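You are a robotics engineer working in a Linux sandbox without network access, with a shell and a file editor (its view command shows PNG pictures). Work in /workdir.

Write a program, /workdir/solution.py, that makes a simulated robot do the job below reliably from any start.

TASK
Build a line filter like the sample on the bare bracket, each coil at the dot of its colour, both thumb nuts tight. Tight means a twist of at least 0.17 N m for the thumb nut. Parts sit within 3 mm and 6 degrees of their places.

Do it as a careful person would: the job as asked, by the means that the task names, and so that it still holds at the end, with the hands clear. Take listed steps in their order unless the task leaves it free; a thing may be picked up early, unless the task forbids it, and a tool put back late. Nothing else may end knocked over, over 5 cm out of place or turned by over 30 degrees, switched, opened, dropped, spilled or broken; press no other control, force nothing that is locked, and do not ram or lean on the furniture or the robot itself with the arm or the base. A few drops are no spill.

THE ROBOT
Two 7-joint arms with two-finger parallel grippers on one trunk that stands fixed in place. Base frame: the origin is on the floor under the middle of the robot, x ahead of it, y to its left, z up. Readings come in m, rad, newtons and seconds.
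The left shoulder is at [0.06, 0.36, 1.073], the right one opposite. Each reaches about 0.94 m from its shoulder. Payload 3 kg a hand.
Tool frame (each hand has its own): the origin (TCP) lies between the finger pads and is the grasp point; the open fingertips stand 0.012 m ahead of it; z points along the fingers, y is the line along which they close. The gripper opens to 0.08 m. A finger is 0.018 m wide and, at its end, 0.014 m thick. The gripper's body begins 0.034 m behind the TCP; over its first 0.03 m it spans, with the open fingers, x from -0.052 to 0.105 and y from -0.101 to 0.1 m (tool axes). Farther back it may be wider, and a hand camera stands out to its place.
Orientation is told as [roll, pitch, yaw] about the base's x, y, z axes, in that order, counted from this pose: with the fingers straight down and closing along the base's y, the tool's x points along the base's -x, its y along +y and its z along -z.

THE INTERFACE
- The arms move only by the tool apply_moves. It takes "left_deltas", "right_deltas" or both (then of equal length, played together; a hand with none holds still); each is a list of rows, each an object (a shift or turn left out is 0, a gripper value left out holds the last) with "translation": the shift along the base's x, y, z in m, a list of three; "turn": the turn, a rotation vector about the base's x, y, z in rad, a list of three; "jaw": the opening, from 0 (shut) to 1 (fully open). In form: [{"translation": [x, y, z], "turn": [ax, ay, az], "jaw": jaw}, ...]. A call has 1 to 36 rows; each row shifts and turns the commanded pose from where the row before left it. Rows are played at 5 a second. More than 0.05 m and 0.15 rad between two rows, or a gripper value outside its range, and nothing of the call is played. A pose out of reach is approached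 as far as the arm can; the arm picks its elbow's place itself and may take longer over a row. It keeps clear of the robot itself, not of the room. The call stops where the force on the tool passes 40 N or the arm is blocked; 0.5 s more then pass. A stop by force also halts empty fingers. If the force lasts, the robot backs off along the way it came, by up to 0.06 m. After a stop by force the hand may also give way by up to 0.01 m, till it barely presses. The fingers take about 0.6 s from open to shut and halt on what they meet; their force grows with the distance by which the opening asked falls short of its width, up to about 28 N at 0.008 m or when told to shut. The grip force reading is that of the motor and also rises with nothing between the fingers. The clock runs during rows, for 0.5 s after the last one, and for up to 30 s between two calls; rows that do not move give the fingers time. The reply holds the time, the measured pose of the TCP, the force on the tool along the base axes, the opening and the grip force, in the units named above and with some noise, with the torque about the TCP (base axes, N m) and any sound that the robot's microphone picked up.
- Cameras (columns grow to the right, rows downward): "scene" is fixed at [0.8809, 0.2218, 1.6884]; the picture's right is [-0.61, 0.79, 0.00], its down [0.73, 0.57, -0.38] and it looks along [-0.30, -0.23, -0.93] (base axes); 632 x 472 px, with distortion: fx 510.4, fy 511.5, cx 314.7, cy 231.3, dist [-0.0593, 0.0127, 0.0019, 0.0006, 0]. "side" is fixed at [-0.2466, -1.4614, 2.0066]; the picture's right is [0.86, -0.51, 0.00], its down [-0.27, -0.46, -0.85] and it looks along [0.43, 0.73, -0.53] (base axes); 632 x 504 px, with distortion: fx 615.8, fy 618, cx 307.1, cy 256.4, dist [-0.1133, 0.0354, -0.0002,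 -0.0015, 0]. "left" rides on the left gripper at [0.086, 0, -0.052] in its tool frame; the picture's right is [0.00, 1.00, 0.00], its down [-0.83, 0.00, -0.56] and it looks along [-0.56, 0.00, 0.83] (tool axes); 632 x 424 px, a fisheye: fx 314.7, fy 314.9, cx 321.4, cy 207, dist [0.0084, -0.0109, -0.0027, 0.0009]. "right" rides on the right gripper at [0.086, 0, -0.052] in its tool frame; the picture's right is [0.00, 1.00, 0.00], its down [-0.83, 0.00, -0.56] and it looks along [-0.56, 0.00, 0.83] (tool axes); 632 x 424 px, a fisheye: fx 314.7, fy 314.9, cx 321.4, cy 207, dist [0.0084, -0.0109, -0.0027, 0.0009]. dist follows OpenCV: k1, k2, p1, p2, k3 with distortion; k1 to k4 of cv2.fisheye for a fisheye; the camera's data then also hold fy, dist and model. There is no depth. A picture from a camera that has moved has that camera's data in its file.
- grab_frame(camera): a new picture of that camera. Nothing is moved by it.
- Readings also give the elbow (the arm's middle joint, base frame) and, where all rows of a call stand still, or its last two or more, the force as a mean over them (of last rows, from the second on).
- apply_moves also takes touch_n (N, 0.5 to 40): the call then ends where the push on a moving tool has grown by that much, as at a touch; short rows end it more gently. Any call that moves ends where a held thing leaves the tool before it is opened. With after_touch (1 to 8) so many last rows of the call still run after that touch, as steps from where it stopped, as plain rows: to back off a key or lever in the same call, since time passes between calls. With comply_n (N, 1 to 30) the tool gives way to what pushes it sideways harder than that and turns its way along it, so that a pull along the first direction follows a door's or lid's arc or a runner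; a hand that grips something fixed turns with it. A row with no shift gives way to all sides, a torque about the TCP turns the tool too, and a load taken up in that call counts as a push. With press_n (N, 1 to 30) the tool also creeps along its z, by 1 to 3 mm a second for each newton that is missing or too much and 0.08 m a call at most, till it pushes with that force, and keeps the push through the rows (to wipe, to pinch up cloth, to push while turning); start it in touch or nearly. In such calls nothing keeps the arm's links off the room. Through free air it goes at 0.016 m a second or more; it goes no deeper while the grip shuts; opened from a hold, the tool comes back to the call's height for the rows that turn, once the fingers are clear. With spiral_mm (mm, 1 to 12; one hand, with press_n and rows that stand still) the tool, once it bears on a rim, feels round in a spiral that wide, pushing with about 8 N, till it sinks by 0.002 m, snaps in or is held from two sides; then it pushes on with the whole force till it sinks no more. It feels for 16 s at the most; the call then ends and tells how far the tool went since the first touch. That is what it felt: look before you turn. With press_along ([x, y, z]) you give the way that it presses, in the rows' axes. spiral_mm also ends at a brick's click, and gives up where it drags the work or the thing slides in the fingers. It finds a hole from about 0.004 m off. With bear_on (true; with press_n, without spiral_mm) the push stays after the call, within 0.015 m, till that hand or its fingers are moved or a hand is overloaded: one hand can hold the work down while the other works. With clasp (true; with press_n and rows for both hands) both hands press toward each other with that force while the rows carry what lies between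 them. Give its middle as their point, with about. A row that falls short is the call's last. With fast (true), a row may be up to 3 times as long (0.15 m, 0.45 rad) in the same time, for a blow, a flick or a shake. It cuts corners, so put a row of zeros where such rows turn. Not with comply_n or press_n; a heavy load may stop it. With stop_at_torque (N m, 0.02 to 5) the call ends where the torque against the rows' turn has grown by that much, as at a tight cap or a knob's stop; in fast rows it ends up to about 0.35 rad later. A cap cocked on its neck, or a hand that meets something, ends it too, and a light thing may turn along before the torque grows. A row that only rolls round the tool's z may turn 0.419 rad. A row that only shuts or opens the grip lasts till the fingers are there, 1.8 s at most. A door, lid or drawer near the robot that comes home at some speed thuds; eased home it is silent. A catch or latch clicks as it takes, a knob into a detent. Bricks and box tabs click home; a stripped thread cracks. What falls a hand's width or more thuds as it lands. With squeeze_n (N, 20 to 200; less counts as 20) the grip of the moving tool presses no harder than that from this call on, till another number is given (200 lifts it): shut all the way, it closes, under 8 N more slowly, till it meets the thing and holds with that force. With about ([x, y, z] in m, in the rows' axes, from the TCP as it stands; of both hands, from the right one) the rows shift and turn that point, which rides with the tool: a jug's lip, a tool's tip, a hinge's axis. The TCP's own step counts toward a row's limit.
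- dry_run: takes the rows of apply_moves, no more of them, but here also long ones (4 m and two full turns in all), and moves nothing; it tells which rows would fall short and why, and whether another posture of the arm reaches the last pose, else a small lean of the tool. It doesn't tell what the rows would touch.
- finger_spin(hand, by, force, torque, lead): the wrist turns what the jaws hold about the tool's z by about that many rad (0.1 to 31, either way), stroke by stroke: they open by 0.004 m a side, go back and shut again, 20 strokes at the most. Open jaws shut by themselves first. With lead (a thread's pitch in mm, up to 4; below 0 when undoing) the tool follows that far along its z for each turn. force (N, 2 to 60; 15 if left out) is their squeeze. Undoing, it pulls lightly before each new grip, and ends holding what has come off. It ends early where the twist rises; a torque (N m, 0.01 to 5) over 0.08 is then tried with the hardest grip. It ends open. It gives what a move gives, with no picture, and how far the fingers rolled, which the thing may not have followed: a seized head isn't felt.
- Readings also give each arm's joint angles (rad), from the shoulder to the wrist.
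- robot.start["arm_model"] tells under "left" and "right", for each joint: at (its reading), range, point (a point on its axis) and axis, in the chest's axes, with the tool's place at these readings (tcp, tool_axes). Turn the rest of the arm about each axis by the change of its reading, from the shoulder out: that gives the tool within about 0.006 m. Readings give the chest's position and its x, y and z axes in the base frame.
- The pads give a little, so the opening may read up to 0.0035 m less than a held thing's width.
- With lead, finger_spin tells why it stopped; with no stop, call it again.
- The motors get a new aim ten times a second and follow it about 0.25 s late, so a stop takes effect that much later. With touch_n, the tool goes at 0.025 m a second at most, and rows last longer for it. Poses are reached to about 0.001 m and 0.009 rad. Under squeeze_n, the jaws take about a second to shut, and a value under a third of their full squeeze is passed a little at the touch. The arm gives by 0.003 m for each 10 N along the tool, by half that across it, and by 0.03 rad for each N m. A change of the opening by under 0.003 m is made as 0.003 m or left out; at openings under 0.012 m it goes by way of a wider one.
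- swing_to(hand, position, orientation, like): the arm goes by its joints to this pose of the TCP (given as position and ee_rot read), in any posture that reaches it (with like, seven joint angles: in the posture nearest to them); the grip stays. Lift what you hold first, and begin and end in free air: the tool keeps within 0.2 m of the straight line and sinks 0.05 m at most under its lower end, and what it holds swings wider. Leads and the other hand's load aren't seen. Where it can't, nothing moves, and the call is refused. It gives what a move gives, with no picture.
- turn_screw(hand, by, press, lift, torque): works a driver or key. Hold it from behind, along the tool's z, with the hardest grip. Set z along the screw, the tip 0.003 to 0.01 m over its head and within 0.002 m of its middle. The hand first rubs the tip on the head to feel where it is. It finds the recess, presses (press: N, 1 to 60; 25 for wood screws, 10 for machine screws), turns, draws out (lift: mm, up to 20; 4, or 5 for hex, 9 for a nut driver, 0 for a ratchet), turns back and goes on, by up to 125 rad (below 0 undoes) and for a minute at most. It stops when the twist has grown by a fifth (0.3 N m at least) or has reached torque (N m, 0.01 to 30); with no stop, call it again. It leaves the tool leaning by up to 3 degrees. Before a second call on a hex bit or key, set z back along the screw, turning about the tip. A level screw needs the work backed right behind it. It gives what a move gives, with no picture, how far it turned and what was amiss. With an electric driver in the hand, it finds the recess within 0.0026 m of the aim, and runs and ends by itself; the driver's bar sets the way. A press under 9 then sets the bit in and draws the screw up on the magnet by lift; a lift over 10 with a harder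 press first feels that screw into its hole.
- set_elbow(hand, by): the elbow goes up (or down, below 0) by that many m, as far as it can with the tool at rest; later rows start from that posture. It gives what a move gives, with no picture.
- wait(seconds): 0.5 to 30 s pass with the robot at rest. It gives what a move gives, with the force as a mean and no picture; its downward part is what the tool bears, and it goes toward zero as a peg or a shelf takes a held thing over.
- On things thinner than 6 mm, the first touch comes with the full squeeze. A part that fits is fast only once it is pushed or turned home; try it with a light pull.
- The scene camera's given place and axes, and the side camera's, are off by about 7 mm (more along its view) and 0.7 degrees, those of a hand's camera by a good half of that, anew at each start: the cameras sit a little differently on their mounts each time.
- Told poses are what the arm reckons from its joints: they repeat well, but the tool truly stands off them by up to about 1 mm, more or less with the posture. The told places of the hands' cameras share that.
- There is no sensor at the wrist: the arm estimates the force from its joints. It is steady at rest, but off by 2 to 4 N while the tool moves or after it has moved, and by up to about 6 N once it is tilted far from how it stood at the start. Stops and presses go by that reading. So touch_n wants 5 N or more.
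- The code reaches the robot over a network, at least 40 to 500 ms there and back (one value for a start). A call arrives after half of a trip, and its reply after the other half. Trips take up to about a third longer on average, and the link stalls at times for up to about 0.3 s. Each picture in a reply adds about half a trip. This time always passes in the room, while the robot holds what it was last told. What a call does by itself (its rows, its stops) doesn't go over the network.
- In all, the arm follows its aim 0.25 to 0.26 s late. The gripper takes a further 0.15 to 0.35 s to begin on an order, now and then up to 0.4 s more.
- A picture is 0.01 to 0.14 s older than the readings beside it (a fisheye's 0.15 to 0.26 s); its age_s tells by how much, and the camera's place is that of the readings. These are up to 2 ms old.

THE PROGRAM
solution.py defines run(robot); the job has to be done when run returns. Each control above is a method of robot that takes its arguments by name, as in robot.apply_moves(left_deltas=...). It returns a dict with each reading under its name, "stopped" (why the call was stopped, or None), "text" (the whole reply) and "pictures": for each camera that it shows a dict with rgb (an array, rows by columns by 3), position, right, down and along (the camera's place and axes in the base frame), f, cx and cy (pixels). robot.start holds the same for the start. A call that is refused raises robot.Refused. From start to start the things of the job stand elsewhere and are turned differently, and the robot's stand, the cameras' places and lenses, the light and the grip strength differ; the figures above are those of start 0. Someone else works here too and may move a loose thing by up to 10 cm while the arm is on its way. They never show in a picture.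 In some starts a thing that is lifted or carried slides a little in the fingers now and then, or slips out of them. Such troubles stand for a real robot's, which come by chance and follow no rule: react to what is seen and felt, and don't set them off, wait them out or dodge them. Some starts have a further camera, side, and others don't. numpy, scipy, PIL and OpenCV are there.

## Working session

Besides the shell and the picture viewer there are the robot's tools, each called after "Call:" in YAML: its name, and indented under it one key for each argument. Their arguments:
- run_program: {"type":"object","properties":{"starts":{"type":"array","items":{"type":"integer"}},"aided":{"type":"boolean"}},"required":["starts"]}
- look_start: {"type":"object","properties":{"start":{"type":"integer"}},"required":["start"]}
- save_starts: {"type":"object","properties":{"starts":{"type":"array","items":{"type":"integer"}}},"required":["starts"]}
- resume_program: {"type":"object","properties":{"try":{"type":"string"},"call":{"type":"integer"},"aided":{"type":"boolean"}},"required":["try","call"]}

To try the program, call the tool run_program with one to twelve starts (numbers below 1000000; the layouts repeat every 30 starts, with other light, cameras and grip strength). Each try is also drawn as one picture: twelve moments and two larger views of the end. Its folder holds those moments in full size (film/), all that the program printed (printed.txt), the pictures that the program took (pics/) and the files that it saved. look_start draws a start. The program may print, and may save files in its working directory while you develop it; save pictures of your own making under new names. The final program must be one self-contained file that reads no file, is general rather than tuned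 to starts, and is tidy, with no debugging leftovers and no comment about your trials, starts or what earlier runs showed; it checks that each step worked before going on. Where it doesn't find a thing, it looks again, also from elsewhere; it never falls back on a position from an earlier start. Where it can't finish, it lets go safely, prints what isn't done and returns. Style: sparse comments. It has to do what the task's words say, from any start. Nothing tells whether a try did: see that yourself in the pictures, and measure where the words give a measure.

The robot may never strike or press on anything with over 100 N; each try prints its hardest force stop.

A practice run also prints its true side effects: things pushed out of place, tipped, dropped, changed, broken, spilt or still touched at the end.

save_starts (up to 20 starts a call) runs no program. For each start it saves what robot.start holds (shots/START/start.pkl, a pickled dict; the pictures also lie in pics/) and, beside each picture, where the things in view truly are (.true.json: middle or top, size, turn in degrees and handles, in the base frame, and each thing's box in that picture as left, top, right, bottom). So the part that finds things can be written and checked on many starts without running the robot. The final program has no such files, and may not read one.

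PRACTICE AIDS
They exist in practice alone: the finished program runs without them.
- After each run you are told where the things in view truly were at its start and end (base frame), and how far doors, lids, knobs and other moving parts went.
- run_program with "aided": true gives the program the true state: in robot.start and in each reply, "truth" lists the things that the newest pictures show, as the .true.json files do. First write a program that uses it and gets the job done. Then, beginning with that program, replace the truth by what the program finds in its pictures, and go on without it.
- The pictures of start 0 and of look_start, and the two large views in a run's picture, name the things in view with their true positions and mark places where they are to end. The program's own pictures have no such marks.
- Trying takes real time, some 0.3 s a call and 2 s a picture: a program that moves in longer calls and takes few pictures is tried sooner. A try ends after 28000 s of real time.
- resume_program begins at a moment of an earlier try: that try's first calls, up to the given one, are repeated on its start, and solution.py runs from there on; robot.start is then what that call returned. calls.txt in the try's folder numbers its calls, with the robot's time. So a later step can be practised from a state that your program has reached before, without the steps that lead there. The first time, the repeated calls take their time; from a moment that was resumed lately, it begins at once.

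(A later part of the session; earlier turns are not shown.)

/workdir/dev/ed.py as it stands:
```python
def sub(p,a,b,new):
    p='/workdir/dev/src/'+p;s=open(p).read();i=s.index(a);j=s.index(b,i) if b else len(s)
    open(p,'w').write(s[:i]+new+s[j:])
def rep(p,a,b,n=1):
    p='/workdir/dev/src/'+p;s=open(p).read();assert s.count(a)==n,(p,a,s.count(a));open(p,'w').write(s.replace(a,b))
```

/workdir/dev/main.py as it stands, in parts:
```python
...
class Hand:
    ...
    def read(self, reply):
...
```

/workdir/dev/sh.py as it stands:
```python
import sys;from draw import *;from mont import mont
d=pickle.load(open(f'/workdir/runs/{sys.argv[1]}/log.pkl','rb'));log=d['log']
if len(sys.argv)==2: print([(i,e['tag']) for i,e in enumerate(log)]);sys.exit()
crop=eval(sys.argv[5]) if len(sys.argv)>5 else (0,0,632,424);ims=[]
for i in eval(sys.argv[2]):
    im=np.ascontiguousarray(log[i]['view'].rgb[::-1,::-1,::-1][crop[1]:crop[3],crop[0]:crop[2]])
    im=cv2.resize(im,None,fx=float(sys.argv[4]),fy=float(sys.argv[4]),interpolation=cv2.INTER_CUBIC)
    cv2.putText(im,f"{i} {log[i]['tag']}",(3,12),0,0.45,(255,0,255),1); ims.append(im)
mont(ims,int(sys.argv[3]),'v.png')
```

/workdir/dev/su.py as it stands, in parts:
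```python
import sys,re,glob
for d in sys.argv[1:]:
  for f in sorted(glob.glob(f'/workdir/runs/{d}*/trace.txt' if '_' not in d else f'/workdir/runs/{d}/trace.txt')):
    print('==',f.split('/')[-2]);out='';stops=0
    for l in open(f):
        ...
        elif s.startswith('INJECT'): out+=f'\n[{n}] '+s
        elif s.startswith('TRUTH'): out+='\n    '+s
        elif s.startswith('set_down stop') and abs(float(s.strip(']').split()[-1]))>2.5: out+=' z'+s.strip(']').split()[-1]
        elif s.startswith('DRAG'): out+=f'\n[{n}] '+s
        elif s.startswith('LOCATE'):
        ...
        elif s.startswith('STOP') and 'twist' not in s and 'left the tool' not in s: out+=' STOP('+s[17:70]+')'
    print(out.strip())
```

```bash
cd /workdir/dev; python3 su.py 026_start3016 026_start3018 026_start3019 026_start3020 026_start3021 026_start3023 | cut -c1-420
```

```text
== 026_start3016
[26] INJECT none second nut
[26] INJECT none first nut
[26] INJECT none first nut
[26] INJECT tip strap [ 0.  0. -1.]
[26] strap l c7.8 at50,-0,16, w29 L50 T0 o41 DOWN(L60 tip70 up-1)
[40] INJECT none yoke
[40] INJECT tip red coil [-1.  0.  0.]
[40] red coil r c3.0 at-12,0,36, w40 L30 T0 o52 DOWN(L60 tip0 up0)
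[54] INJECT tip core [-1.  0.  0.]
[54] core l c7.2 at22,0,52, w22 L25 T8 o40 DOWN(L60 tip5 up0) [66]!!the core touched down too early DOWN(L0 tip0 up1) z4.2 {LOCATE False coil:[640, -160, 775]up[-1. -0. -0.] core:None strap:[790, 236, 769]up[-0. -0. -1.]}
    TRUTH laminated core [0.72, 0.238, 0.79] 13.0 4 [0.76, 0.821]
    TRUTH clamp strap [0.79, 0.236, 0.764] 2.0 180 [0.76, 0.769]
    TRUTH red filter coil [0.621, -0.156, 0.776] 172.0 90 [0.76, 0.792] {LOCATE False coil:[640, -160, 775]up[-1. -0. -0.] core:None strap:[790, 236, 769]up[ 0.  0. -1.]}
    TRUTH laminated core [0.72, 0.238, 0.79] 13.0 4 [0.76, 0.821]
    TRUTH clamp strap [0.79, 0.236, 0.764] 2.0 180 [0.76, 0.769]
    TRUTH red filter coil [0.621, -0.156, 0.776] 172.0 90 [0.76, 0.792] {LOCATE False coil:[640, -160, 774]up[-1. -0. -0.] core:None strap:[790, 236, 769]up[ 0.  0. -1.]}
    TRUTH laminated core [0.72, 0.238, 0.79] 13.0 4 [0.76, 0.821]
    TRUTH clamp strap [0.79, 0.236, 0.764] 2.0 180 [0.76, 0.769]
    TRUTH red filter coil [0.621, -0.156, 0.776] 172.0 90 [0.76, 0.792] [152]!!the core is not to be found {LOCATE False coil:[640, -160, 774]up[-1. -0. -0.] core:None}
    TRUTH laminated core [0.72, 0.238, 0.79] 13.0 4 [0.76, 0.821]
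    TRUTH clamp strap [0.79, 0.236, 0.764] 2.0 180 [0.76, 0.769]
    TRUTH red filter coil [0.621, -0.156, 0.776] 172.0 90 [0.76, 0.792] {LOCATE False coil:[640, -160, 774]up[-1. -0. -0.] core:None}
    TRUTH laminated core [0.72, 0.238, 0.79] 13.0 4 [0.76, 0.821]
    TRUTH clamp strap [0.79, 0.236, 0.764] 2.0 180 [0.76, 0.769]
    TRUTH red filter coil [0.621, -0.156, 0.776] 172.0 90 [0.76, 0.792] {LOCATE False coil:[639, -160, 775]up[-1. -0. -0.] core:None}
    TRUTH laminated core [0.72, 0.238, 0.79] 13.0 4 [0.76, 0.821]
    TRUTH clamp strap [0.79, 0.236, 0.764] 2.0 180 [0.76, 0.769]
    TRUTH red filter coil [0.621, -0.156, 0.776] 172.0 90 [0.76, 0.792] [232]!!the core is not to be found {LOCATE False coil:[640, -160, 776]up[-1. -0. -0.] core:None strap:[790, 236, 769]up[ 0. -0. -1.]}
    TRUTH laminated core [0.72, 0.238, 0.79] 13.0 4 [0.76, 0.821]
    TRUTH clamp strap [0.79, 0.236, 0.764] 2.0 180 [0.76, 0.769]
    TRUTH red filter coil [0.621, -0.156, 0.776] 172.0 90 [0.76, 0.792] {LOCATE False coil:[640, -160, 776]up[-1. -0. -0.] core:None strap:[790, 236, 769]up[ 0. -0. -1.]}
    TRUTH laminated core [0.72, 0.238, 0.79] 13.0 4 [0.76, 0.821]
    TRUTH clamp strap [0.79, 0.236, 0.764] 2.0 180 [0.76, 0.769]
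    TRUTH red filter coil [0.621, -0.156, 0.776] 172.0 90 [0.76, 0.792] {LOCATE False coil:[640, -160, 776]up[-1. -0. -0.] core:None strap:[790, 236, 769]up[ 0. -0. -1.]}
    TRUTH laminated core [0.72, 0.238, 0.79] 13.0 4 [0.76, 0.821]
    TRUTH clamp strap [0.79, 0.236, 0.764] 2.0 180 [0.76, 0.769]
    TRUTH red filter coil [0.621, -0.156, 0.776] 172.0 90 [0.76, 0.792] [312]!!the core is not to be found {LOCATE False coil:[640, -160, 775]up[-1. -0. -0.] core:None strap:[790, 236, 769]up[ 0. -0. -1.]}
    TRUTH laminated core [0.72, 0.238, 0.79] 13.0 4 [0.76, 0.821]
    TRUTH clamp strap [0.79, 0.236, 0.764] 2.0 180 [0.76, 0.769]
    TRUTH red filter coil [0.621, -0.156, 0.776] 172.0 90 [0.76, 0.792] {LOCATE False coil:[640, -160, 775]up[-1. -0. -0.] core:None strap:[790, 236, 769]up[ 0. -0. -1.]}
    TRUTH laminated core [0.72, 0.238, 0.79] 13.0 4 [0.76, 0.821]
    TRUTH clamp strap [0.79, 0.236, 0.764] 2.0 180 [0.76, 0.769]
    TRUTH red filter coil [0.621, -0.156, 0.776] 172.0 90 [0.76, 0.792] {LOCATE False coil:[640, -160, 775]up[-1. -0. -0.] core:None strap:[790, 236, 769]up[ 0. -0. -1.]}
    TRUTH laminated core [0.72, 0.238, 0.79] 13.0 4 [0.76, 0.821]
    TRUTH clamp strap [0.79, 0.236, 0.764] 2.0 180 [0.76, 0.769]
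    TRUTH red filter coil [0.621, -0.156, 0.776] 172.0 90 [0.76, 0.792] [392]!!the core is not to be found {LOCATE False coil:[641, -160, 775]up[-1. -0. -0.] core:None strap:[790, 236, 769]up[ 0.  0. -1.]}
    TRUTH laminated core [0.72, 0.238, 0.79] 13.0 4 [0.76, 0.821]
    TRUTH clamp strap [0.79, 0.236, 0.764] 2.0 180 [0.76, 0.769]
    TRUTH red filter coil [0.621, -0.156, 0.776] 172.0 90 [0.76, 0.792] {LOCATE False coil:[640, -160, 776]up[-1. -0. -0.] core:None strap:[790, 236, 769]up[ 0.  0. -1.]}
    TRUTH laminated core [0.72, 0.238, 0.79] 13.0 4 [0.76, 0.821]
    TRUTH clamp strap [0.79, 0.236, 0.764] 2.0 180 [0.76, 0.769]
    TRUTH red filter coil [0.621, -0.156, 0.776] 172.0 90 [0.76, 0.792] {LOCATE False coil:[640, -160, 776]up[-1. -0. -0.] core:None strap:[790, 236, 769]up[ 0.  0. -1.]}
    TRUTH laminated core [0.72, 0.238, 0.79] 13.0 4 [0.76, 0.821]
    TRUTH clamp strap [0.79, 0.236, 0.764] 2.0 180 [0.76, 0.769]
    TRUTH red filter coil [0.621, -0.156, 0.776] 172.0 90 [0.76, 0.792] [472]!!the core is not to be found {LOCATE False coil:[640, -160, 776]up[-1. -0. -0.] core:None strap:[790, 236, 769]up[ 0.  0. -1.]}
    TRUTH laminated core [0.72, 0.238, 0.79] 13.0 4 [0.76, 0.821]
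    TRUTH clamp strap [0.79, 0.236, 0.764] 2.0 180 [0.76, 0.769]
    TRUTH red filter coil [0.621, -0.156, 0.776] 172.0 90 [0.76, 0.792] {LOCATE False coil:[640, -160, 776]up[-1. -0. -0.] core:None strap:[790, 236, 769]up[-0.  0. -1.]}
    TRUTH laminated core [0.72, 0.238, 0.79] 13.0 4 [0.76, 0.821]
    TRUTH clamp strap [0.79, 0.236, 0.764] 2.0 180 [0.76, 0.769]
    TRUTH red filter coil [0.621, -0.156, 0.776] 172.0 90 [0.76, 0.792] {LOCATE False coil:[640, -160, 776]up[-1. -0. -0.] core:None strap:[790, 236, 769]up[-0.  0. -1.]}
    TRUTH laminated core [0.72, 0.238, 0.79] 13.0 4 [0.76, 0.821]
    TRUTH clamp strap [0.79, 0.236, 0.764] 2.0 180 [0.76, 0.769]
    TRUTH red filter coil [0.621, -0.156, 0.776] 172.0 90 [0.76, 0.792] [552]!!the core is not to be found {LOCATE False coil:[641, -160, 776]up[-1. -0. -0.] core:None strap:[790, 236, 769]up[ 0.  0. -1.]}
    TRUTH laminated core [0.72, 0.238, 0.79] 13.0 4 [0.76, 0.821]
    TRUTH clamp strap [0.79, 0.236, 0.764] 2.0 180 [0.76, 0.769]
    TRUTH red filter coil [0.621, -0.156, 0.776] 172.0 90 [0.76, 0.792] {LOCATE False coil:[641, -160, 776]up[-1. -0. -0.] core:None strap:[790, 236, 769]up[ 0.  0. -1.]}
    TRUTH laminated core [0.72, 0.238, 0.79] 13.0 4 [0.76, 0.821]
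    TRUTH clamp strap [0.79, 0.236, 0.764] 2.0 180 [0.76, 0.769]
    TRUTH red filter coil [0.621, -0.156, 0.776] 172.0 90 [0.76, 0.792] {LOCATE False coil:[640, -160, 776]up[-1. -0. -0.] core:None strap:[790, 236, 769]up[ 0.  0. -1.]}
    TRUTH laminated core [0.72, 0.238, 0.79] 13.0 4 [0.76, 0.821]
    TRUTH clamp strap [0.79, 0.236, 0.764] 2.0 180 [0.76, 0.769]
    TRUTH red filter coil [0.621, -0.156, 0.776] 172.0 90 [0.76, 0.792] [632]!!the core is not to be found {LOCATE False coil:[641, -160, 776]up[-1. -0. -0.] core:None strap:[790, 236, 769]up[ 0.  0. -1.]}
    TRUTH laminated core [0.72, 0.238, 0.79] 13.0 4 [0.76, 0.821]
    TRUTH clamp strap [0.79, 0.236, 0.764] 2.0 180 [0.76, 0.769]
    TRUTH red filter coil [0.621, -0.156, 0.776] 172.0 90 [0.76, 0.792] {LOCATE False coil:[641, -160, 776]up[-1. -0. -0.] core:None strap:[790, 236, 769]up[ 0.  0. -1.]}
    TRUTH laminated core [0.72, 0.238, 0.79] 13.0 4 [0.76, 0.821]
    TRUTH clamp strap [0.79, 0.236, 0.764] 2.0 180 [0.76, 0.769]
    TRUTH red filter coil [0.621, -0.156, 0.776] 172.0 90 [0.76, 0.792] {LOCATE False coil:[640, -160, 775]up[-1. -0. -0.] core:None strap:[790, 236, 769]up[-0. -0. -1.]}
    TRUTH laminated core [0.72, 0.238, 0.79] 13.0 4 [0.76, 0.821]
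    TRUTH clamp strap [0.79, 0.236, 0.764] 2.0 180 [0.76, 0.769]
    TRUTH red filter coil [0.621, -0.156, 0.776] 172.0 90 [0.76, 0.792] [712]!!the core is not to be found {LOCATE False coil:[640, -160, 775]up[-1. -0. -0.] core:None}
    TRUTH laminated core [0.72, 0.238, 0.79] 13.0 4 [0.76, 0.821]
    TRUTH clamp strap [0.79, 0.236, 0.764] 2.0 180 [0.76, 0.769]
    TRUTH red filter coil [0.621, -0.156, 0.776] 172.0 90 [0.76, 0.792] {LOCATE False coil:[640, -160, 774]up[-1. -0. -0.] core:None}
    TRUTH laminated core [0.72, 0.238, 0.79] 13.0 4 [0.76, 0.821]
    TRUTH clamp strap [0.79, 0.236, 0.764] 2.0 180 [0.76, 0.769]
    TRUTH red filter coil [0.621, -0.156, 0.776] 172.0 90 [0.76, 0.792] {LOCATE False coil:[639, -160, 775]up[-1. -0. -0.] core:None}
    TRUTH laminated core [0.72, 0.238, 0.79] 13.0 4 [0.76, 0.821]
    TRUTH clamp strap [0.79, 0.236, 0.764] 2.0 180 [0.76, 0.769]
    TRUTH red filter coil [0.621, -0.156, 0.776] 172.0 90 [0.76, 0.792] [792]!!the core is not to be found {LOCATE False coil:[641, -160, 775]up[-1. -0. -0.] core:None strap:[790, 236, 769]up[-0.  0. -1.]}
    TRUTH laminated core [0.72, 0.238, 0.79] 13.0 4 [0.76, 0.821]
    TRUTH clamp strap [0.79, 0.236, 0.764] 2.0 180 [0.76, 0.769]
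    TRUTH red filter coil [0.621, -0.156, 0.776] 172.0 90 [0.76, 0.792] {LOCATE False coil:[641, -160, 776]up[-1. -0. -0.] core:None strap:[790, 236, 769]up[-0.  0. -1.]}
    TRUTH laminated core [0.72, 0.238, 0.79] 13.0 4 [0.76, 0.821]
    TRUTH clamp strap [0.79, 0.236, 0.764] 2.0 180 [0.76, 0.769]
    TRUTH red filter coil [0.621, -0.156, 0.776] 172.0 90 [0.76, 0.792] {LOCATE False coil:[640, -160, 775]up[-1. -0. -0.] core:None strap:[790, 236, 769]up[-0.  0. -1.]}
    TRUTH laminated core [0.72, 0.238, 0.79] 13.0 4 [0.76, 0.821]
    TRUTH clamp strap [0.79, 0.236, 0.764] 2.0 180 [0.76, 0.769]
    TRUTH red filter coil [0.621, -0.156, 0.776] 172.0 90 [0.76, 0.792] [873]!!the core is not to be found {LOCATE False coil:[640, -160, 775]up[-1. -0. -0.] core:None}
    TRUTH laminated core [0.72, 0.238, 0.79] 13.0 4 [0.76, 0.821]
    TRUTH clamp strap [0.79, 0.236, 0.764] 2.0 180 [0.76, 0.769]
    TRUTH red filter coil [0.621, -0.156, 0.776] 172.0 90 [0.76, 0.792] {LOCATE False coil:[640, -160, 775]up[-1. -0. -0.] core:None}
    TRUTH laminated core [0.72, 0.238, 0.79] 13.0 4 [0.76, 0.821]
    TRUTH clamp strap [0.79, 0.236, 0.764] 2.0 180 [0.76, 0.769]
    TRUTH red filter coil [0.621, -0.156, 0.776] 172.0 90 [0.76, 0.792] {LOCATE False coil:[640, -160, 775]up[-1. -0. -0.] core:None}
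    TRUTH laminated core [0.72, 0.238, 0.79] 13.0 4 [0.76, 0.821]
    TRUTH clamp strap [0.79, 0.236, 0.764] 2.0 180 [0.76, 0.769]
    TRUTH red filter coil [0.621, -0.156, 0.776] 172.0 90 [0.76, 0.792] [953]!!the core is not to be found
== 026_start3018
[26] INJECT none second nut
[26] INJECT none first nut
[26] INJECT none first nut
[26] INJECT none strap
[26] INJECT none yoke
[26] INJECT tip red coil [-1.  0.  0.]
[26] red coil r c3.0 at-12,0,36, w40 L30 T0 o52 DOWN(L60 tip0 up0) [37]!!the red coil slipped out of the fingers
    TRUTH red filter coil [0.582, -0.092, 0.78] -66.0 180 [0.76, 0.8]
[67] INJECT tip core [0. 1. 0.]
[67] core l c3.8 at0,-8,44, w62 L40 T0 o74 DOWN(L50 tip0 up0) [81]!!INJECTED {LOCATE True  core:[642, 264, 771]up[-0.  1. -0.]}
    TRUTH laminated core [0.647, 0.293, 0.771] 168.0 90 [0.76, 0.782]
    TRUTH red filter coil [0.582, -0.092, 0.78] -66.0 180 [0.76, 0.8]
[111] core l c3.2 at-0,5,44, w62 L30 T0 o74 DOWN(L60 tip0 up1) z29.7 [123]!!the core touched down too early DOWN(L60 tip0 up1)
    TRUTH red filter coil [0.582, -0.092, 0.78] -66.0 180 [0.76, 0.8]
[157] core l c0.7 [166]!!the core slipped out of the fingers {LOCATE True  core:[646, 242, 771]up[-0.  1.  0.]}
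    TRUTH laminated core [0.673, 0.237, 0.771] 76.0 90 [0.76, 0.782]
    TRUTH red filter coil [0.582, -0.092, 0.78] -66.0 180 [0.76, 0.8]
[196] core l c1.8 at-0,8,44, w62 L10 T0 o74 DOWN(L60 tip20 up1)
[210] core l c0.8 IN
[232] red coil r c0.0 [243]!!the right hand did not get through DOWN(L0 tip0 up1) {LOCATE True  coil:[848, 267, 776]up[-1.  0.  0.]}
    TRUTH red filter coil [0.564, -0.045, 0.78] -77.0 180 [0.76, 0.8]
[277] red coil l c4.1 at-12,-0,4, w40 L30 T0 o52 #57F [280]!!the red coil does not lie where and how it was taken to
    TRUTH red filter coil [0.564, -0.045, 0.78] -77.0 180 [0.76, 0.8]
[310] red coil r c0.0 [320]!!the right hand did not get through DOWN(L0 tip0 up1)
    TRUTH red filter coil [0.564, -0.017, 0.78] -126.0 180 [0.76, 0.8]
[354] red coil r c0.0 [362]!!the right hand did not get through
    TRUTH red filter coil [0.563, -0.017, 0.78] -126.0 180 [0.76, 0.8]
[392] red coil r c0.0 IN
[416] green coil l c0.0 IN
[440] yoke r c0.4 low! IN
[472] strap l c0.7 IN
[497] first nut r c0.4 IN
[524] second nut l c0.4 IN
== 026_start3019
[26] INJECT none second nut
[26] INJECT none second nut
[26] INJECT none first nut
[26] INJECT none strap
[26] INJECT none yoke
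[26] INJECT tip red coil [0. 1. 0.]
[26] red coil r c3.1 at0,15,36, w32 L30 T0 o44 DOWN(L60 tip0 up0) [35]!!the red coil slipped out of the fingers
[65] INJECT tip core [-1.  0.  0.]
[65] core l c3.4 at22,-0,52, w22 L30 T0 o34 DOWN(L60 tip0 up0) [78]!!INJECTED {LOCATE True  core:[657, 316, 791]up[-1. -0.  0.]}
    TRUTH laminated core [0.648, 0.29, 0.791] 72.0 90 [0.76, 0.822]
[108] core l c0.8 DOWN(L60 tip30 up1) [117]!!the core slipped out of the fingers {LOCATE True  core:[595, 359, 771]up[0. 1. 0.]}
    TRUTH laminated core [0.621, 0.367, 0.771] 106.0 90 [0.76, 0.782]
[147] core l c1.9 at-0,8,44, w62 L15 T0 o74 DOWN(L60 tip15 up1)
[161] core l c0.7 #37load[-1.6,0.1,0.9,-0.2,-2.0,0.1,0.79] IN
[186] red coil l c0.0 IN
[212] green coil l c0.0 DOWN(L0 tip0 up1)
[225] green coil l c0.0 IN
[248] yoke r c3.3 at18,0,14, w22 L15 T0 o34 IN
[276] strap l c1.5 IN
[301] first nut r c0.4 IN
[327] second nut l c1.1. IN
== 026_start3020
[26] INJECT none second nut
[26] INJECT none first nut
[26] INJECT none first nut
[26] INJECT none strap
[26] INJECT tip yoke [0. 1. 0.]
[26] yoke r c1.9 at-0,10,15, w62 L10 T0 o74 DOWN(L60 tip20 up0)
[40] INJECT tip red coil [-1.  0.  0.]
[40] red coil r c3.0 at-12,0,36, w40 L30 T0 o52 DOWN(L60 tip0 up0)
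[53] INJECT tip core [0. 1. 0.]
[53] core l c3.8 at0,-8,44, w62 L40 T0 o74 DOWN(L50 tip0 up0)
[68] INJECT none core [68]!!INJECTED {LOCATE True  coil:[900, 315, 776]up[-1. -0. -0.] core:[641, 237, 771]up[-0.  1.  0.] yoke:[641, -212, 771]up[0. 1. 0.]}
    TRUTH laminated core [0.647, 0.264, 0.771] 168.0 90 [0.76, 0.782]
    TRUTH laminated yoke [0.648, -0.21, 0.771] 95.0 90 [0.76, 0.782]
    TRUTH red filter coil [0.704, -0.043, 0.776] 16.0 90 [0.76, 0.792]
[98] core l c3.2 at0,8,44, w62 L30 T0 o74 DOWN(L60 tip0 up1)
[111] core l c0.8 IN
[133] red coil l c6.6 at-12,-0,36, w40 L15 T12 o60 #23F [136]!!the red coil does not lie where and how it was taken to {LOCATE True  coil:[724, -39, 776]up[-1. -0.  0.] yoke:[641, -212, 771]up[0. 1. 0.]}
    TRUTH laminated yoke [0.648, -0.21, 0.771] 95.0 90 [0.76, 0.782]
    TRUTH red filter coil [0.704, -0.043, 0.776] 16.0 90 [0.76, 0.792]
[166] red coil r c6.3 at-12,0,36, w40 L55 T2 o53 [173]!!something is in the way of the right hand {LOCATE True  coil:[725, -38, 775]up[-1. -0. -0.] yoke:[641, -211, 771]up[0. 1. 0.]}
    TRUTH laminated yoke [0.648, -0.21, 0.771] 95.0 90 [0.76, 0.782]
    TRUTH red filter coil [0.704, -0.043, 0.776] 16.0 90 [0.76, 0.792]
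[203] red coil r c9.3 at-12,0,36, w40 L55 T2 o53 [210]!!something is in the way of the right hand {LOCATE True  coil:[724, -39, 776]up[-1. -0. -0.] yoke:[641, -211, 771]up[0. 1. 0.]}
    TRUTH laminated yoke [0.648, -0.21, 0.771] 95.0 90 [0.76, 0.782]
    TRUTH red filter coil [0.704, -0.043, 0.776] 16.0 90 [0.76, 0.792]
[240] red coil r c10.3 at-12,0,36, w40 L55 T2 o53 [247]!!something is in the way of the right hand {LOCATE True  coil:[724, -39, 776]up[-1. -0.  0.] yoke:[641, -212, 771]up[0. 1. 0.]}
    TRUTH laminated yoke [0.648, -0.21, 0.771] 95.0 90 [0.76, 0.782]
    TRUTH red filter coil [0.704, -0.043, 0.776] 16.0 90 [0.76, 0.792]
[277] red coil r c8.5 at-12,0,36, w40 L35 T12 o60 [285]!!the fingers got no good hold on the red coil {LOCATE True  coil:[725, -38, 776]up[-1. -0.  0.] yoke:[641, -211, 771]up[0. 1. 0.]}
    TRUTH laminated yoke [0.648, -0.21, 0.771] 95.0 90 [0.76, 0.782]
    TRUTH red filter coil [0.705, -0.041, 0.776] -86.0 90 [0.76, 0.792]
[315] red coil r c10.2 at-0,-0,40, w40 L40 T16 o63 [324]!!the fingers got no good hold on the red coil {LOCATE True  coil:[726, -35, 776]up[-1. -0.  0.] yoke:[641, -212, 771]up[0. 1. 0.]}
    TRUTH laminated yoke [0.648, -0.21, 0.771] 95.0 90 [0.76, 0.782]
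    TRUTH red filter coil [0.706, -0.037, 0.776] -84.0 90 [0.76, 0.792]
[355] red coil r c7.3 at0,0,0, w40 L15 T12 o60 DOWN(L60 tip15 up1)
[371] red coil r c0.0 IN
[392] green coil l c0.0 IN
[416] yoke r c2.7 at0,10,2, w62 L25 T0 o74 DOWN(L50 tip15 up1)
[430] yoke r c0.0 IN
[457] strap r c4.8 at-50,0,14, w29 L0 T2 o42 IN
[485] first nut r c0.4 IN
[512] second nut r c0.4 IN
== 026_start3021
[26] INJECT none second nut
[26] INJECT none second nut
[26] INJECT none first nut
[26] INJECT none strap
[26] INJECT none yoke
[26] INJECT tip red coil [0. 1. 0.]
[26] red coil r c2.6 at0,0,40, w32 L30 T0 o44 DOWN(L55 tip5 up0)
[39] INJECT tip core [0. 1. 0.]
[39] core l c2.9 at-0,8,44, w62 L30 T0 o74 DOWN(L55 tip5 up0) [53]!!INJECTED {LOCATE True  coil:[926, 262, 780]up[0. 1. 0.] core:[753, 10, 771]up[-0.  1.  0.]}
    TRUTH laminated core [0.76, 0.037, 0.771] -12.0 90 [0.76, 0.782]
    TRUTH red filter coil [0.622, -0.154, 0.78] 24.0 90 [0.76, 0.8]
[83] core l c2.7 at0,8,44, w62 L25 T0 o74 DOWN(L60 tip5 up1) [93]!!the core slipped out of the fingers {LOCATE True  coil:[630, -172, 780]up[ 0.  1. -0.] core:[756, 13, 771]up[-0.  1.  0.]}
    TRUTH laminated core [0.761, 0.04, 0.771] -11.0 90 [0.76, 0.782]
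    TRUTH red filter coil [0.622, -0.154, 0.78] 24.0 90 [0.76, 0.8]
[123] core l c2.7 at0,8,44, w62 L25 T0 o74 DOWN(L60 tip5 up1)
[138] core l c0.7. IN
[161] red coil r c3.2 at0,15,4, w32 L30 T0 o44 DOWN(L60 tip0 up1)
[175] red coil r c0.0 IN
[202] green coil l c0.0 IN
[226] yoke r c1.9 at0,-10,15, w62 L10 T0 o74 DOWN(L10 tip0 up1) [236]!!the right hand did not get through
[266] yoke r c0.0 [275]!!the yoke slipped out of the fingers
[305] yoke r c0.0 #57load[0.5,-0.0,1.6,-0.0,-0.0,-0.1,0.68] IN
[328] strap l c0.3 [338]!!the strap slipped out of the fingers
    TRUTH clamp strap [0.739, 0.146, 0.767] -141.0 5 [0.758, 0.777]
[369] strap l c0.3 IN
[394] first nut r c0.4 IN
[423] second nut r c0.4 IN
== 026_start3023
[26] INJECT none second nut
[26] INJECT none second nut
[26] INJECT none first nut
[26] INJECT tip strap [ 0.  0. -1.]
[26] strap l c7.1 at26,-0,16, w29 L45 T0 o41 DOWN(L60 tip75 up-1) [36]!!the strap slipped out of the fingers
[66] INJECT none yoke
[66] INJECT tip red coil [0. 1. 0.]
[66] red coil l c0.9 DOWN(L60 tip20 up0)
[79] INJECT tip core [0. 1. 0.]
[79] core l c3.8 at0,8,44, w62 L40 T0 o74 DOWN(L50 tip0 up0)
[93] INJECT none core [93]!!INJECTED {LOCATE True  coil:[723, 18, 780]up[-0.  1.  0.] core:[698, 264, 771]up[ 0.  1. -0.]}
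    TRUTH laminated core [0.704, 0.291, 0.771] -12.0 90 [0.76, 0.782]
    TRUTH red filter coil [0.704, 0.012, 0.78] -72.0 90 [0.76, 0.8]
[123] strap l c5.0 at50,-0,14, w29 L5 T4 o44 DOWN(L5 tip0 up1) [132]!!the strap slipped out of the fingers {LOCATE True  coil:[722, 18, 781]up[-0.  1. -0.] core:[698, 264, 771]up[-0.  1.  0.]}
    TRUTH laminated core [0.704, 0.291, 0.771] -12.0 90 [0.76, 0.782]
    TRUTH red filter coil [0.704, 0.012, 0.78] -72.0 90 [0.76, 0.8]
[162] core l c3.2 at-0,8,44, w62 L30 T0 o74 DOWN(L60 tip0 up1)
[175] core l c0.8 IN
[200] red coil l c3.2 at-0,-4,36, w32 L30 T0 o44 DOWN(L60 tip0 up1)
[213] red coil l c0.6 IN
[235] green coil l c0.0 [244]!!the green coil slipped out of the fingers
[274] green coil l c0.0 IN
[297] yoke r c0.0 DOWN(L0 tip0 up1)
[311] yoke l c0.4 low! low! low! #59load[0.2,-0.0,2.1,0.2,-0.2,0.1,0.64] IN
[356] strap l c5.9 at50,-0,14, w29 L10 T4 o44 #62load[-0.0,-1.1,0.1,4.2,0.4,-0.4,0.79] IN
[383] first nut l c0.4 [392]!!the first nut slipped out of the fingers
    TRUTH thumb nut [0.676, -0.015, 0.766] 63.0 180 [0.76, 0.773]
[422] first nut l c0.4 [425]!!the first nut does not lie where and how it was taken to {LOCATE True  nut:[676, -15, 773]up[ 0. -0. -1.]}
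    TRUTH thumb nut [0.676, -0.015, 0.766] 63.0 180 [0.76, 0.773]
[455] first nut r c3.1 at0,-0,-3, w24 L25 T0 o36 DOWN(L50 tip15 up0) [464]!!the first nut slipped out of the fingers
[494] first nut l c0.4 IN
[516] second nut r c1.3 IN
```

```bash
cd /workdir/dev
python3 - <<'E'
s=open('su.py').read()
s=s.replace("elif s.startswith('TRUTH'): out+='\\n    '+s","elif s.startswith('TRUTH'):\n            if s not in seen and ('] 180 [' not in s and ' 180 [' not in s or 'nut' in s or 'strap' in s): out+=' T:'+re.sub(r'laminated |filter |thumb |clamp |TRUTH |,','',s)\n            seen.add(s)")
s=s.replace("out='';stops=0","out='';seen=set()")
s=s.replace("""            if 'False' in s[:14] or 'up[' in s or 'None' in s: out+=' {'+s[:12]+' '+' '.join(re.findall(r'\\w+:None|\\w+:\\[[^\\]]*\\]up\\[[^\\]]*\\]',s))+'}'""","""            x=' {'+s[7]+' '+' '.join(re.findall(r'\\w+:None|\\w+:\\[[^\\]]*\\]up\\[[^\\]]*\\]',s)).replace(',','').replace('.','').replace('-0','0')+'}'
            k=re.sub(r'\\d\\b','',x)
            if ('False' in s[:14] or 'up[' in s or 'None' in s) and k not in seen: out+=x
            seen.add(k)""")
s=s.replace("    print(out.strip())","    print('\\n'.join(l[:330] for l in out.strip().split('\\n') if '-a' in sys.argv or not re.fullmatch(r'\\[\\d+\\] [a-z ]+ c[\\d.]+ IN( tw\\S+)*',l)))")
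s=s.replace("for d in sys.argv[1:]:","for d in [a for a in sys.argv[1:] if a[0]!='-']:")
open('su.py','w').write(s)
E
python3 su.py 026_start404{4,5,6,7,8,9}; grep -h -B1 "did not get" ../runs/026*/trace.txt | grep OFF | cut -c1-260
```

```text
== 026_start4044
[26] core l c1.1
[36] INJECT drop core [36]!!INJECTED {T core:[738 81 771]up[0  1  0]} T:core [0.765 0.088 0.771] -75.0 90 [0.76 0.782]
[66] core l c2.7 at-0,8,44, w62 L10 T0 o74 DOWN(L60 tip20 up1)
[107] red coil r c0.0 [119]!!something is in the way of the right hand DOWN(L0 tip0 up1)
[177] green coil l c1.7 at12,0,36, w40 L0 T2 o53
[188] INJECT drop green coil [188]!!INJECTED {T coil:[768 67 776]up[-1 0 0]} T:green coil [0.769 0.087 0.776] -101.0 90 [0.76 0.792]
[218] green coil l c0.6 DOWN(L60 tip25 up0)
[232] green coil l c3.6 at0,-15,4, w32 L30 T0 o44 DOWN(L60 tip0 up1)
[267] yoke r c2.3 at0,0,14, w22 L0 T0 o80 [280]!!something is in the way of the right hand DOWN(L0 tip0 up1)
[342] strap l c0.3
[353] INJECT drop strap [353]!!INJECTED {F strap:None} [435]!!the strap is not to be found [515]!!the strap is not to be found
== 026_start4045
[26] strap l c7.1 at26,-0,15, w29 L15 T2 o80 DOWN(L15 tip0 up1)
[64] red coil l c1.2
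[74] INJECT drop red coil [74]!!INJECTED T:red coil [0.811 0.047 0.78] 115.0 90 [0.76 0.8]
[104] red coil l c3.2 at0,-15,36, w32 L10 T2 o45 DOWN(L10 tip0 up1)
[117] red coil l c0.5 #23load[-0.6,0.0,-0.3,0.0,-0.2,0.1,0.48].. #24load[-0.3,1.8,0.2,-3.5,-0.3,-0.1,0.53]..... #25load[-0.0,0.1,-0.1,-0.2,-0.0,0.0,0.46]......... [214]!!the red coil does not go into its place DOWN(L4 tip0 up1) {T coil:[669 -36 780]up[0  1  0]} T:red coil [0.671 -0.016 0.78] -7.0 90 [0.76 0.8]
[248] red coil r c3.2 at-0,15,4, w32 L30 T0 o44 DOWN(L60 tip0 up1)
[284] green coil l c0.0
[296] INJECT drop green coil [296]!!INJECTED {F coil:None} T:green coil [0.738 0.164 0.799] 98.0 9 [0.775 0.823] [378]!!the green coil is not to be found [458]!!the green coil is not to be found
== 026_start4046
[26] core l c0.8.. #10load[-3.1,-0.1,1.8,0.1,-4.0,0.1,0.8] IN
[111] yoke l c0.6
[121] INJECT drop yoke [121]!!INJECTED
[151] yoke l c4.0 at0,-10,15, w62 L15 T2 o75 DOWN(L15 tip0 up1)
[188] strap r c2.8 at-50,-0,14, w29 L0 T0 o41
[199] INJECT drop strap [199]!!INJECTED {F } {F strap:None} [282]!!the strap is not to be found [362]!!the strap is not to be found
== 026_start4047
[75] green coil l c0.0 [84]!!the left hand did not get through
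[136] yoke l c6.3 at18,-0,16, w22 L25 T4 o80 DOWN(L25 tip0 up1)
[176] strap l c0.3
[187] INJECT drop strap [187]!!INJECTED
[217] strap l c2.8 at50,-0,13, w29 L0 T0 o41 IN
[243] first nut r c0.4
[254] INJECT drop first nut [254]!!INJECTED {F nut:None} T:nut [0.64 0.078 0.78] 27.0 0 [0.774 0.787] [336]!!the first nut is not to be found [416]!!the first nut is not to be found
== 026_start4048
[50] red coil r c0.0 DOWN(L0 tip0 up1)
[89] green coil l c0.0 #15F [92]!!the green coil does not lie where and how it was taken to
[122] green coil l c0.0 [131]!!the left hand did not get through
== 026_start4049
[148] first nut r c0.4
[159] INJECT drop first nut [159]!!INJECTED {F nut:None} T:nut [0.604 0.035 0.856] 178.0 0 [0.849 0.862] [242]!!the first nut is not to be found [322]!!the first nut is not to be found
[243 562s]    OFF None [  5.4 -61.8 -24.5] [0.004 0.001 0.081] spare [0.0985 2.6918] q [2.855, -1.511, -1.578, 1.634, -1.51, 1.559, -0.463] F [0.7, -0.4, -1.2]
[320 725s]    OFF None [ -1.2 -61.8 -32.3] [ 0.003 -0.004  0.031] spare [0.0968 2.6961] q [2.854, -1.531, -1.581, 1.655, -1.534, 1.553, -0.391] F [-0.3, 0.1, -1.6]
```

```bash
cd /workdir/dev; for r in 3018 3021 4047 4048 4044; do echo == $r; grep -B4 "did not get\|in the way" ../runs/026_start$r/trace.txt | grep -v "refit\|LOCATE\|TRUTH\|^--" | cut -c1-250; done | head -60
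```

```text
== 3018
[241 559s]   gap 0.04
[242 562s]    OFF None [  5.1 -62.  -24.5] [0.002 0.    0.081] spare [0.0985 2.6918] q [2.854, -1.511, -1.578, 1.635, -1.511, 1.56, -0.459] F [1.1, 0.1, -1.3]
[243 562s]    OFF None [  5.4 -61.8 -24.5] [0.004 0.001 0.081] spare [0.0985 2.6918] q [2.855, -1.511, -1.578, 1.634, -1.51, 1.559, -0.463] F [0.7, -0.4, -1.2]
[243 562s] TROUBLE the right hand did not get through
[318 722s]   gap 0.04
[319 724s]    OFF None [ -1.3 -61.6 -32.3] [ 0.003 -0.004  0.031] spare [0.0968 2.6961] q [2.854, -1.531, -1.581, 1.655, -1.534, 1.555, -0.391] F [-0.1, -0.1, -1.5]
[320 725s]    OFF None [ -1.2 -61.8 -32.3] [ 0.003 -0.004  0.031] spare [0.0968 2.6961] q [2.854, -1.531, -1.581, 1.655, -1.534, 1.553, -0.391] F [-0.3, 0.1, -1.6]
[320 725s] TROUBLE the right hand did not get through
[354 786s] PICK red coil right cost 0.0 at [-0.  0. 40.] w 0.04 lean 0 tilt 0 open 52 from [ 0.564 -0.017  0.759]
[362 809s] STOP apply_moves stopped in row 4 (right hand): the held thing left the tool; the commanded pose is now the measured one
[362 809s] TROUBLE the right hand did not get through
== 3021
[235 534s]   gap 0.0616
[235 534s] SETDOWN yoke L10 tip0 up1 [ 676. -100.  760.][  -0.   -0. -120.]
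[236 538s] STOP apply_moves stopped in row 21 (right hand): the held thing left the tool; the commanded pose is now the measured one
[236 538s] TROUBLE the right hand did not get through
== 4047
[75 163s] PICK green coil left cost 0.0 at [ 0.  0. 40.] w 0.04 lean 0 tilt 0 open 52 from [0.697 0.335 0.76 ]
[83 185s]   gap 0.0398
[84 186s] STOP apply_moves stopped in row 3 (left hand): the held thing left the tool; the commanded pose is now the measured one
[84 186s] TROUBLE the left hand did not get through
== 4048
[122 277s] PICK green coil left cost 0.0 at [ 0. -0. 40.] w 0.04 lean 0 tilt 0 open 52 from [0.744 0.291 0.76 ]
[130 296s]   gap 0.0398
[131 298s] STOP apply_moves stopped in row 5 (left hand): the held thing left the tool; the commanded pose is now the measured one
[131 298s] TROUBLE the left hand did not get through
== 4044
[116 277s]   gap 0.0397
[118 283s]    OFF stopped in row 5 (right hand): the force on the tool changed by as much as was asked; the commanded pose now lies on the row's line, as far along as the tool got [ 0.1 -1.3 15.3] [-0.003 -0.001  0.001] spare [0.0751 2.5558] q [0.302
[119 285s]    OFF stopped in row 3 (right hand): the force on the tool changed by as much as was asked; the commanded pose now lies on the row's line, as far along as the tool got [ 0.1 -1.2 15.3] [-0.003 -0.     0.001] spare [0.0751 2.5558] q [0.304
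[119 285s] TROUBLE something is in the way of the right hand
[277 635s]   gap 0.0217
[279 640s]    OFF stopped in row 4 (right hand): the force on the tool changed by as much as was asked; the commanded pose now lies on the row's line, as far along as the tool got [-0.3  0.3 16.3] [ 0.    -0.002  0.002] spare [0.0661 2.5666] q [0.431
[280 641s]    OFF stopped in row 3 (right hand): the force on the tool changed by as much as was asked; the commanded pose now lies on the row's line, as far along as the tool got [-0.2  0.2 15.4] [-0.    -0.     0.002] spare [0.0661 2.5666] q [0.431
[280 641s] TROUBLE something is in the way of the right hand
```

View /workdir/runs/026_start4046/film.png

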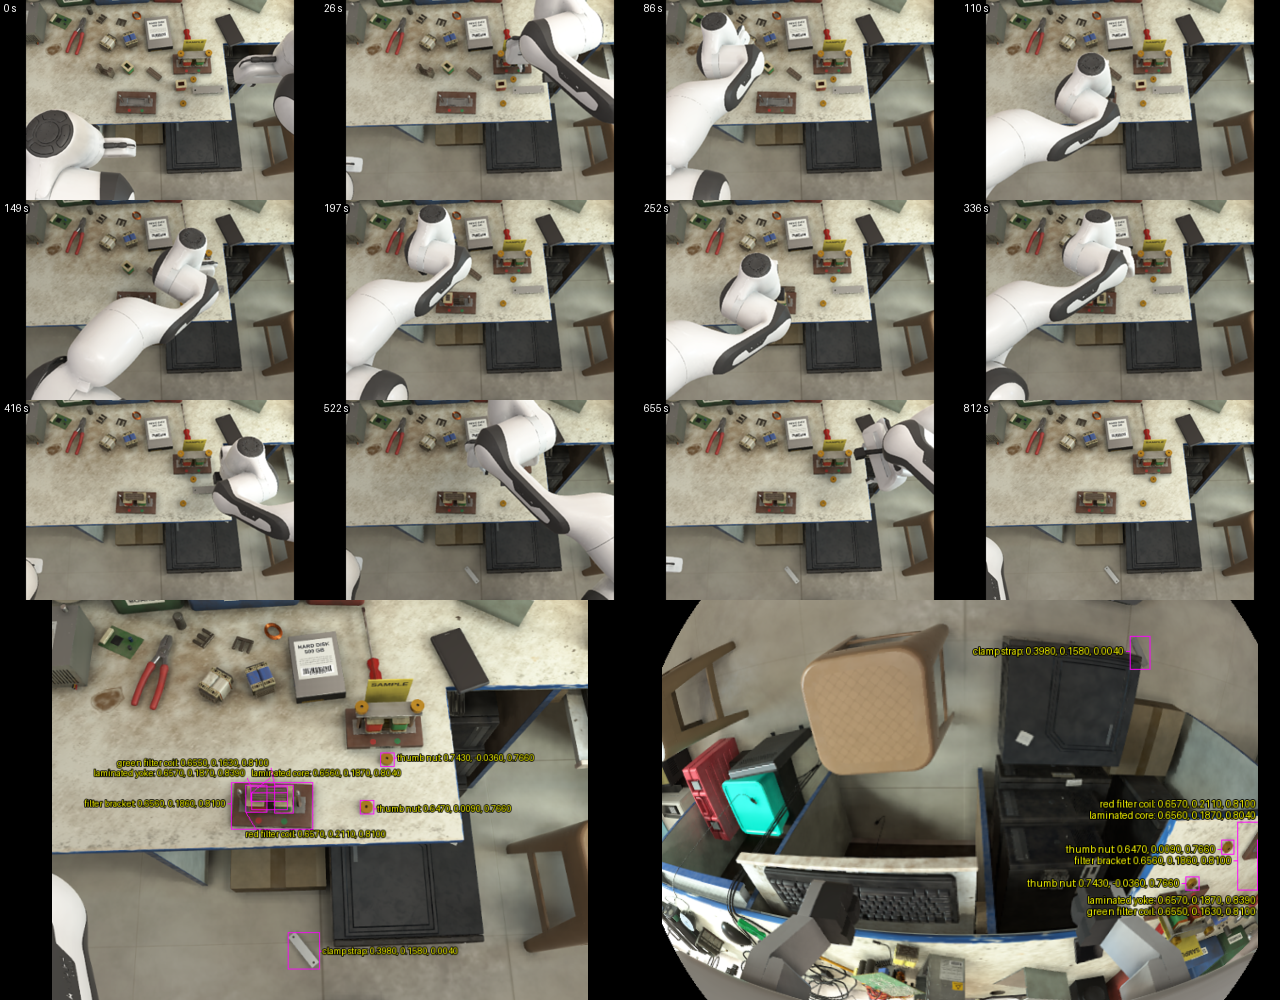

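```bash
cd /workdir/dev; grep "OFF" ../runs/026_start4044/trace.txt | sed 's/stopped in.*got//' | cut -c1-250; grep -n "^11[5-9]\|^ *11[5-9]" ../runs/026_start4044/calls.txt | cut -c1-300; ls ../runs/026_start4044 ../runs/026_start4044/film | head -70 | tr '\n' ' '; python3 sh.py 026_start4044 | cut -c1-1500
```

```text
[118 283s]    OFF  [ 0.1 -1.3 15.3] [-0.003 -0.001  0.001] spare [0.0751 2.5558] q [0.302, 0.798, 0.401, 1.384, -0.337, 1.026, -0.92] F [-1.0, -0.5, 0.7]
[119 285s]    OFF  [ 0.1 -1.2 15.3] [-0.003 -0.     0.001] spare [0.0751 2.5558] q [0.304, 0.798, 0.401, 1.384, -0.337, 1.028, -0.92] F [-1.0, -0.5, 1.0]
[279 640s]    OFF  [-0.3  0.3 16.3] [ 0.    -0.002  0.002] spare [0.0661 2.5666] q [0.431, 0.841, 0.244, 1.335, -0.216, 0.991, -0.972] F [-0.6, 1.2, 1.8]
[280 641s]    OFF  [-0.2  0.2 15.4] [-0.    -0.     0.002] spare [0.0661 2.5666] q [0.431, 0.843, 0.244, 1.335, -0.218, 0.99, -0.972] F [-0.5, 0.9, 0.0]
[287 656s]    OFF None [-0.9  0.1 -3.8] [-0.008  0.008  0.   ] spare [0.0499 2.429 ] q [0.328, 1.018, 0.215, 1.206, -0.225, 0.944, -1.114] F [-0.9, 0.0, -2.0]
115:115 275.4 s apply_moves
116:116 277.0 s apply_moves
117:117 281.6 s apply_moves
118:118 283.4 s apply_moves
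119:119 284.7 s apply_moves
../runs/026_start4044: calls.txt film film.png job_107.pkl job_153.pkl job_177.pkl job_218.pkl job_232.pkl job_245.pkl job_26.pkl job_267.pkl job_315.pkl job_342.pkl job_383.pkl job_409.pkl job_435.pkl job_463.pkl job_489.pkl job_515.pkl job_66.pkl job_80.pkl log.pkl pics printed.txt solution.py trace.txt  ../runs/026_start4044/film: 00_0s.png 01_39s.png 02_92s.png 03_139s.png 04_220s.png 05_277s.png 06_388s.png 07_486s.png 08_667s.png 09_924s.png 10_1042s.png 11_1189s.png [(0, 'survey '), (1, 'survey '), (2, 'survey '), (3, 'survey '), (4, 'survey '), (5, 'survey '), (6, 'survey '), (7, 'survey '), (8, 'look_at '), (9, 'survey '), (10, 'survey '), (11, 'survey '), (12, 'survey '), (13, 'survey '), (14, 'survey '), (15, 'survey '), (16, 'survey '), (17, 'look_at '), (18, 'look_at '), (19, 'look_at_bracket core'), (20, 'look_at_bracket '), (21, 'look_at '), (22, 'survey '), (23, 'survey '), (24, 'survey '), (25, 'survey '), (26, 'survey '), (27, 'survey '), (28, 'survey '), (29, 'survey '), (30, 'look_at '), (31, 'look_at_bracket red coil'), (32, 'look_at_bracket '), (33, 'look_at '), (34, 'survey '), (35, 'survey '), (36, 'survey '), (37, 'survey '), (38, 'survey '), (39, 'survey '), (40, 'survey '), (41, 'survey '), (42, 'look_at '), (43, 'look_at '), (44, 'look_at '), (45, 'look_at_bracket green coil'), (46, 'look_at_bracket '), (47, 'look_at '), (48, 'survey '), (49, 'survey '), (50, 'survey '), (51, 'survey '), (52, 'survey '), (53, 'survey '), (54, 'survey '), (55, 'survey '), (56, 'look_at '), (57, 'look_at_bracket yoke'), (58, 'look_at_bracket '), (59, 'look_at '), (60, 'survey '), (61, 'survey '), (62, 'survey '), (63, 'survey '), (64, 'survey '), (65, 'survey '), (66, 'survey '), (67, 'survey '), (68, 'survey '), (69, 'survey '), (70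, 'survey '), (71, 'survey '), (72, 'survey '), (73, 'survey '), (74, 'survey '), (75, 'survey '), (76, 'survey '), (77, 'survey '), (78, 'survey '), (79, 'survey '), (80, 'survey '), (81, 'survey '), (82, 
```

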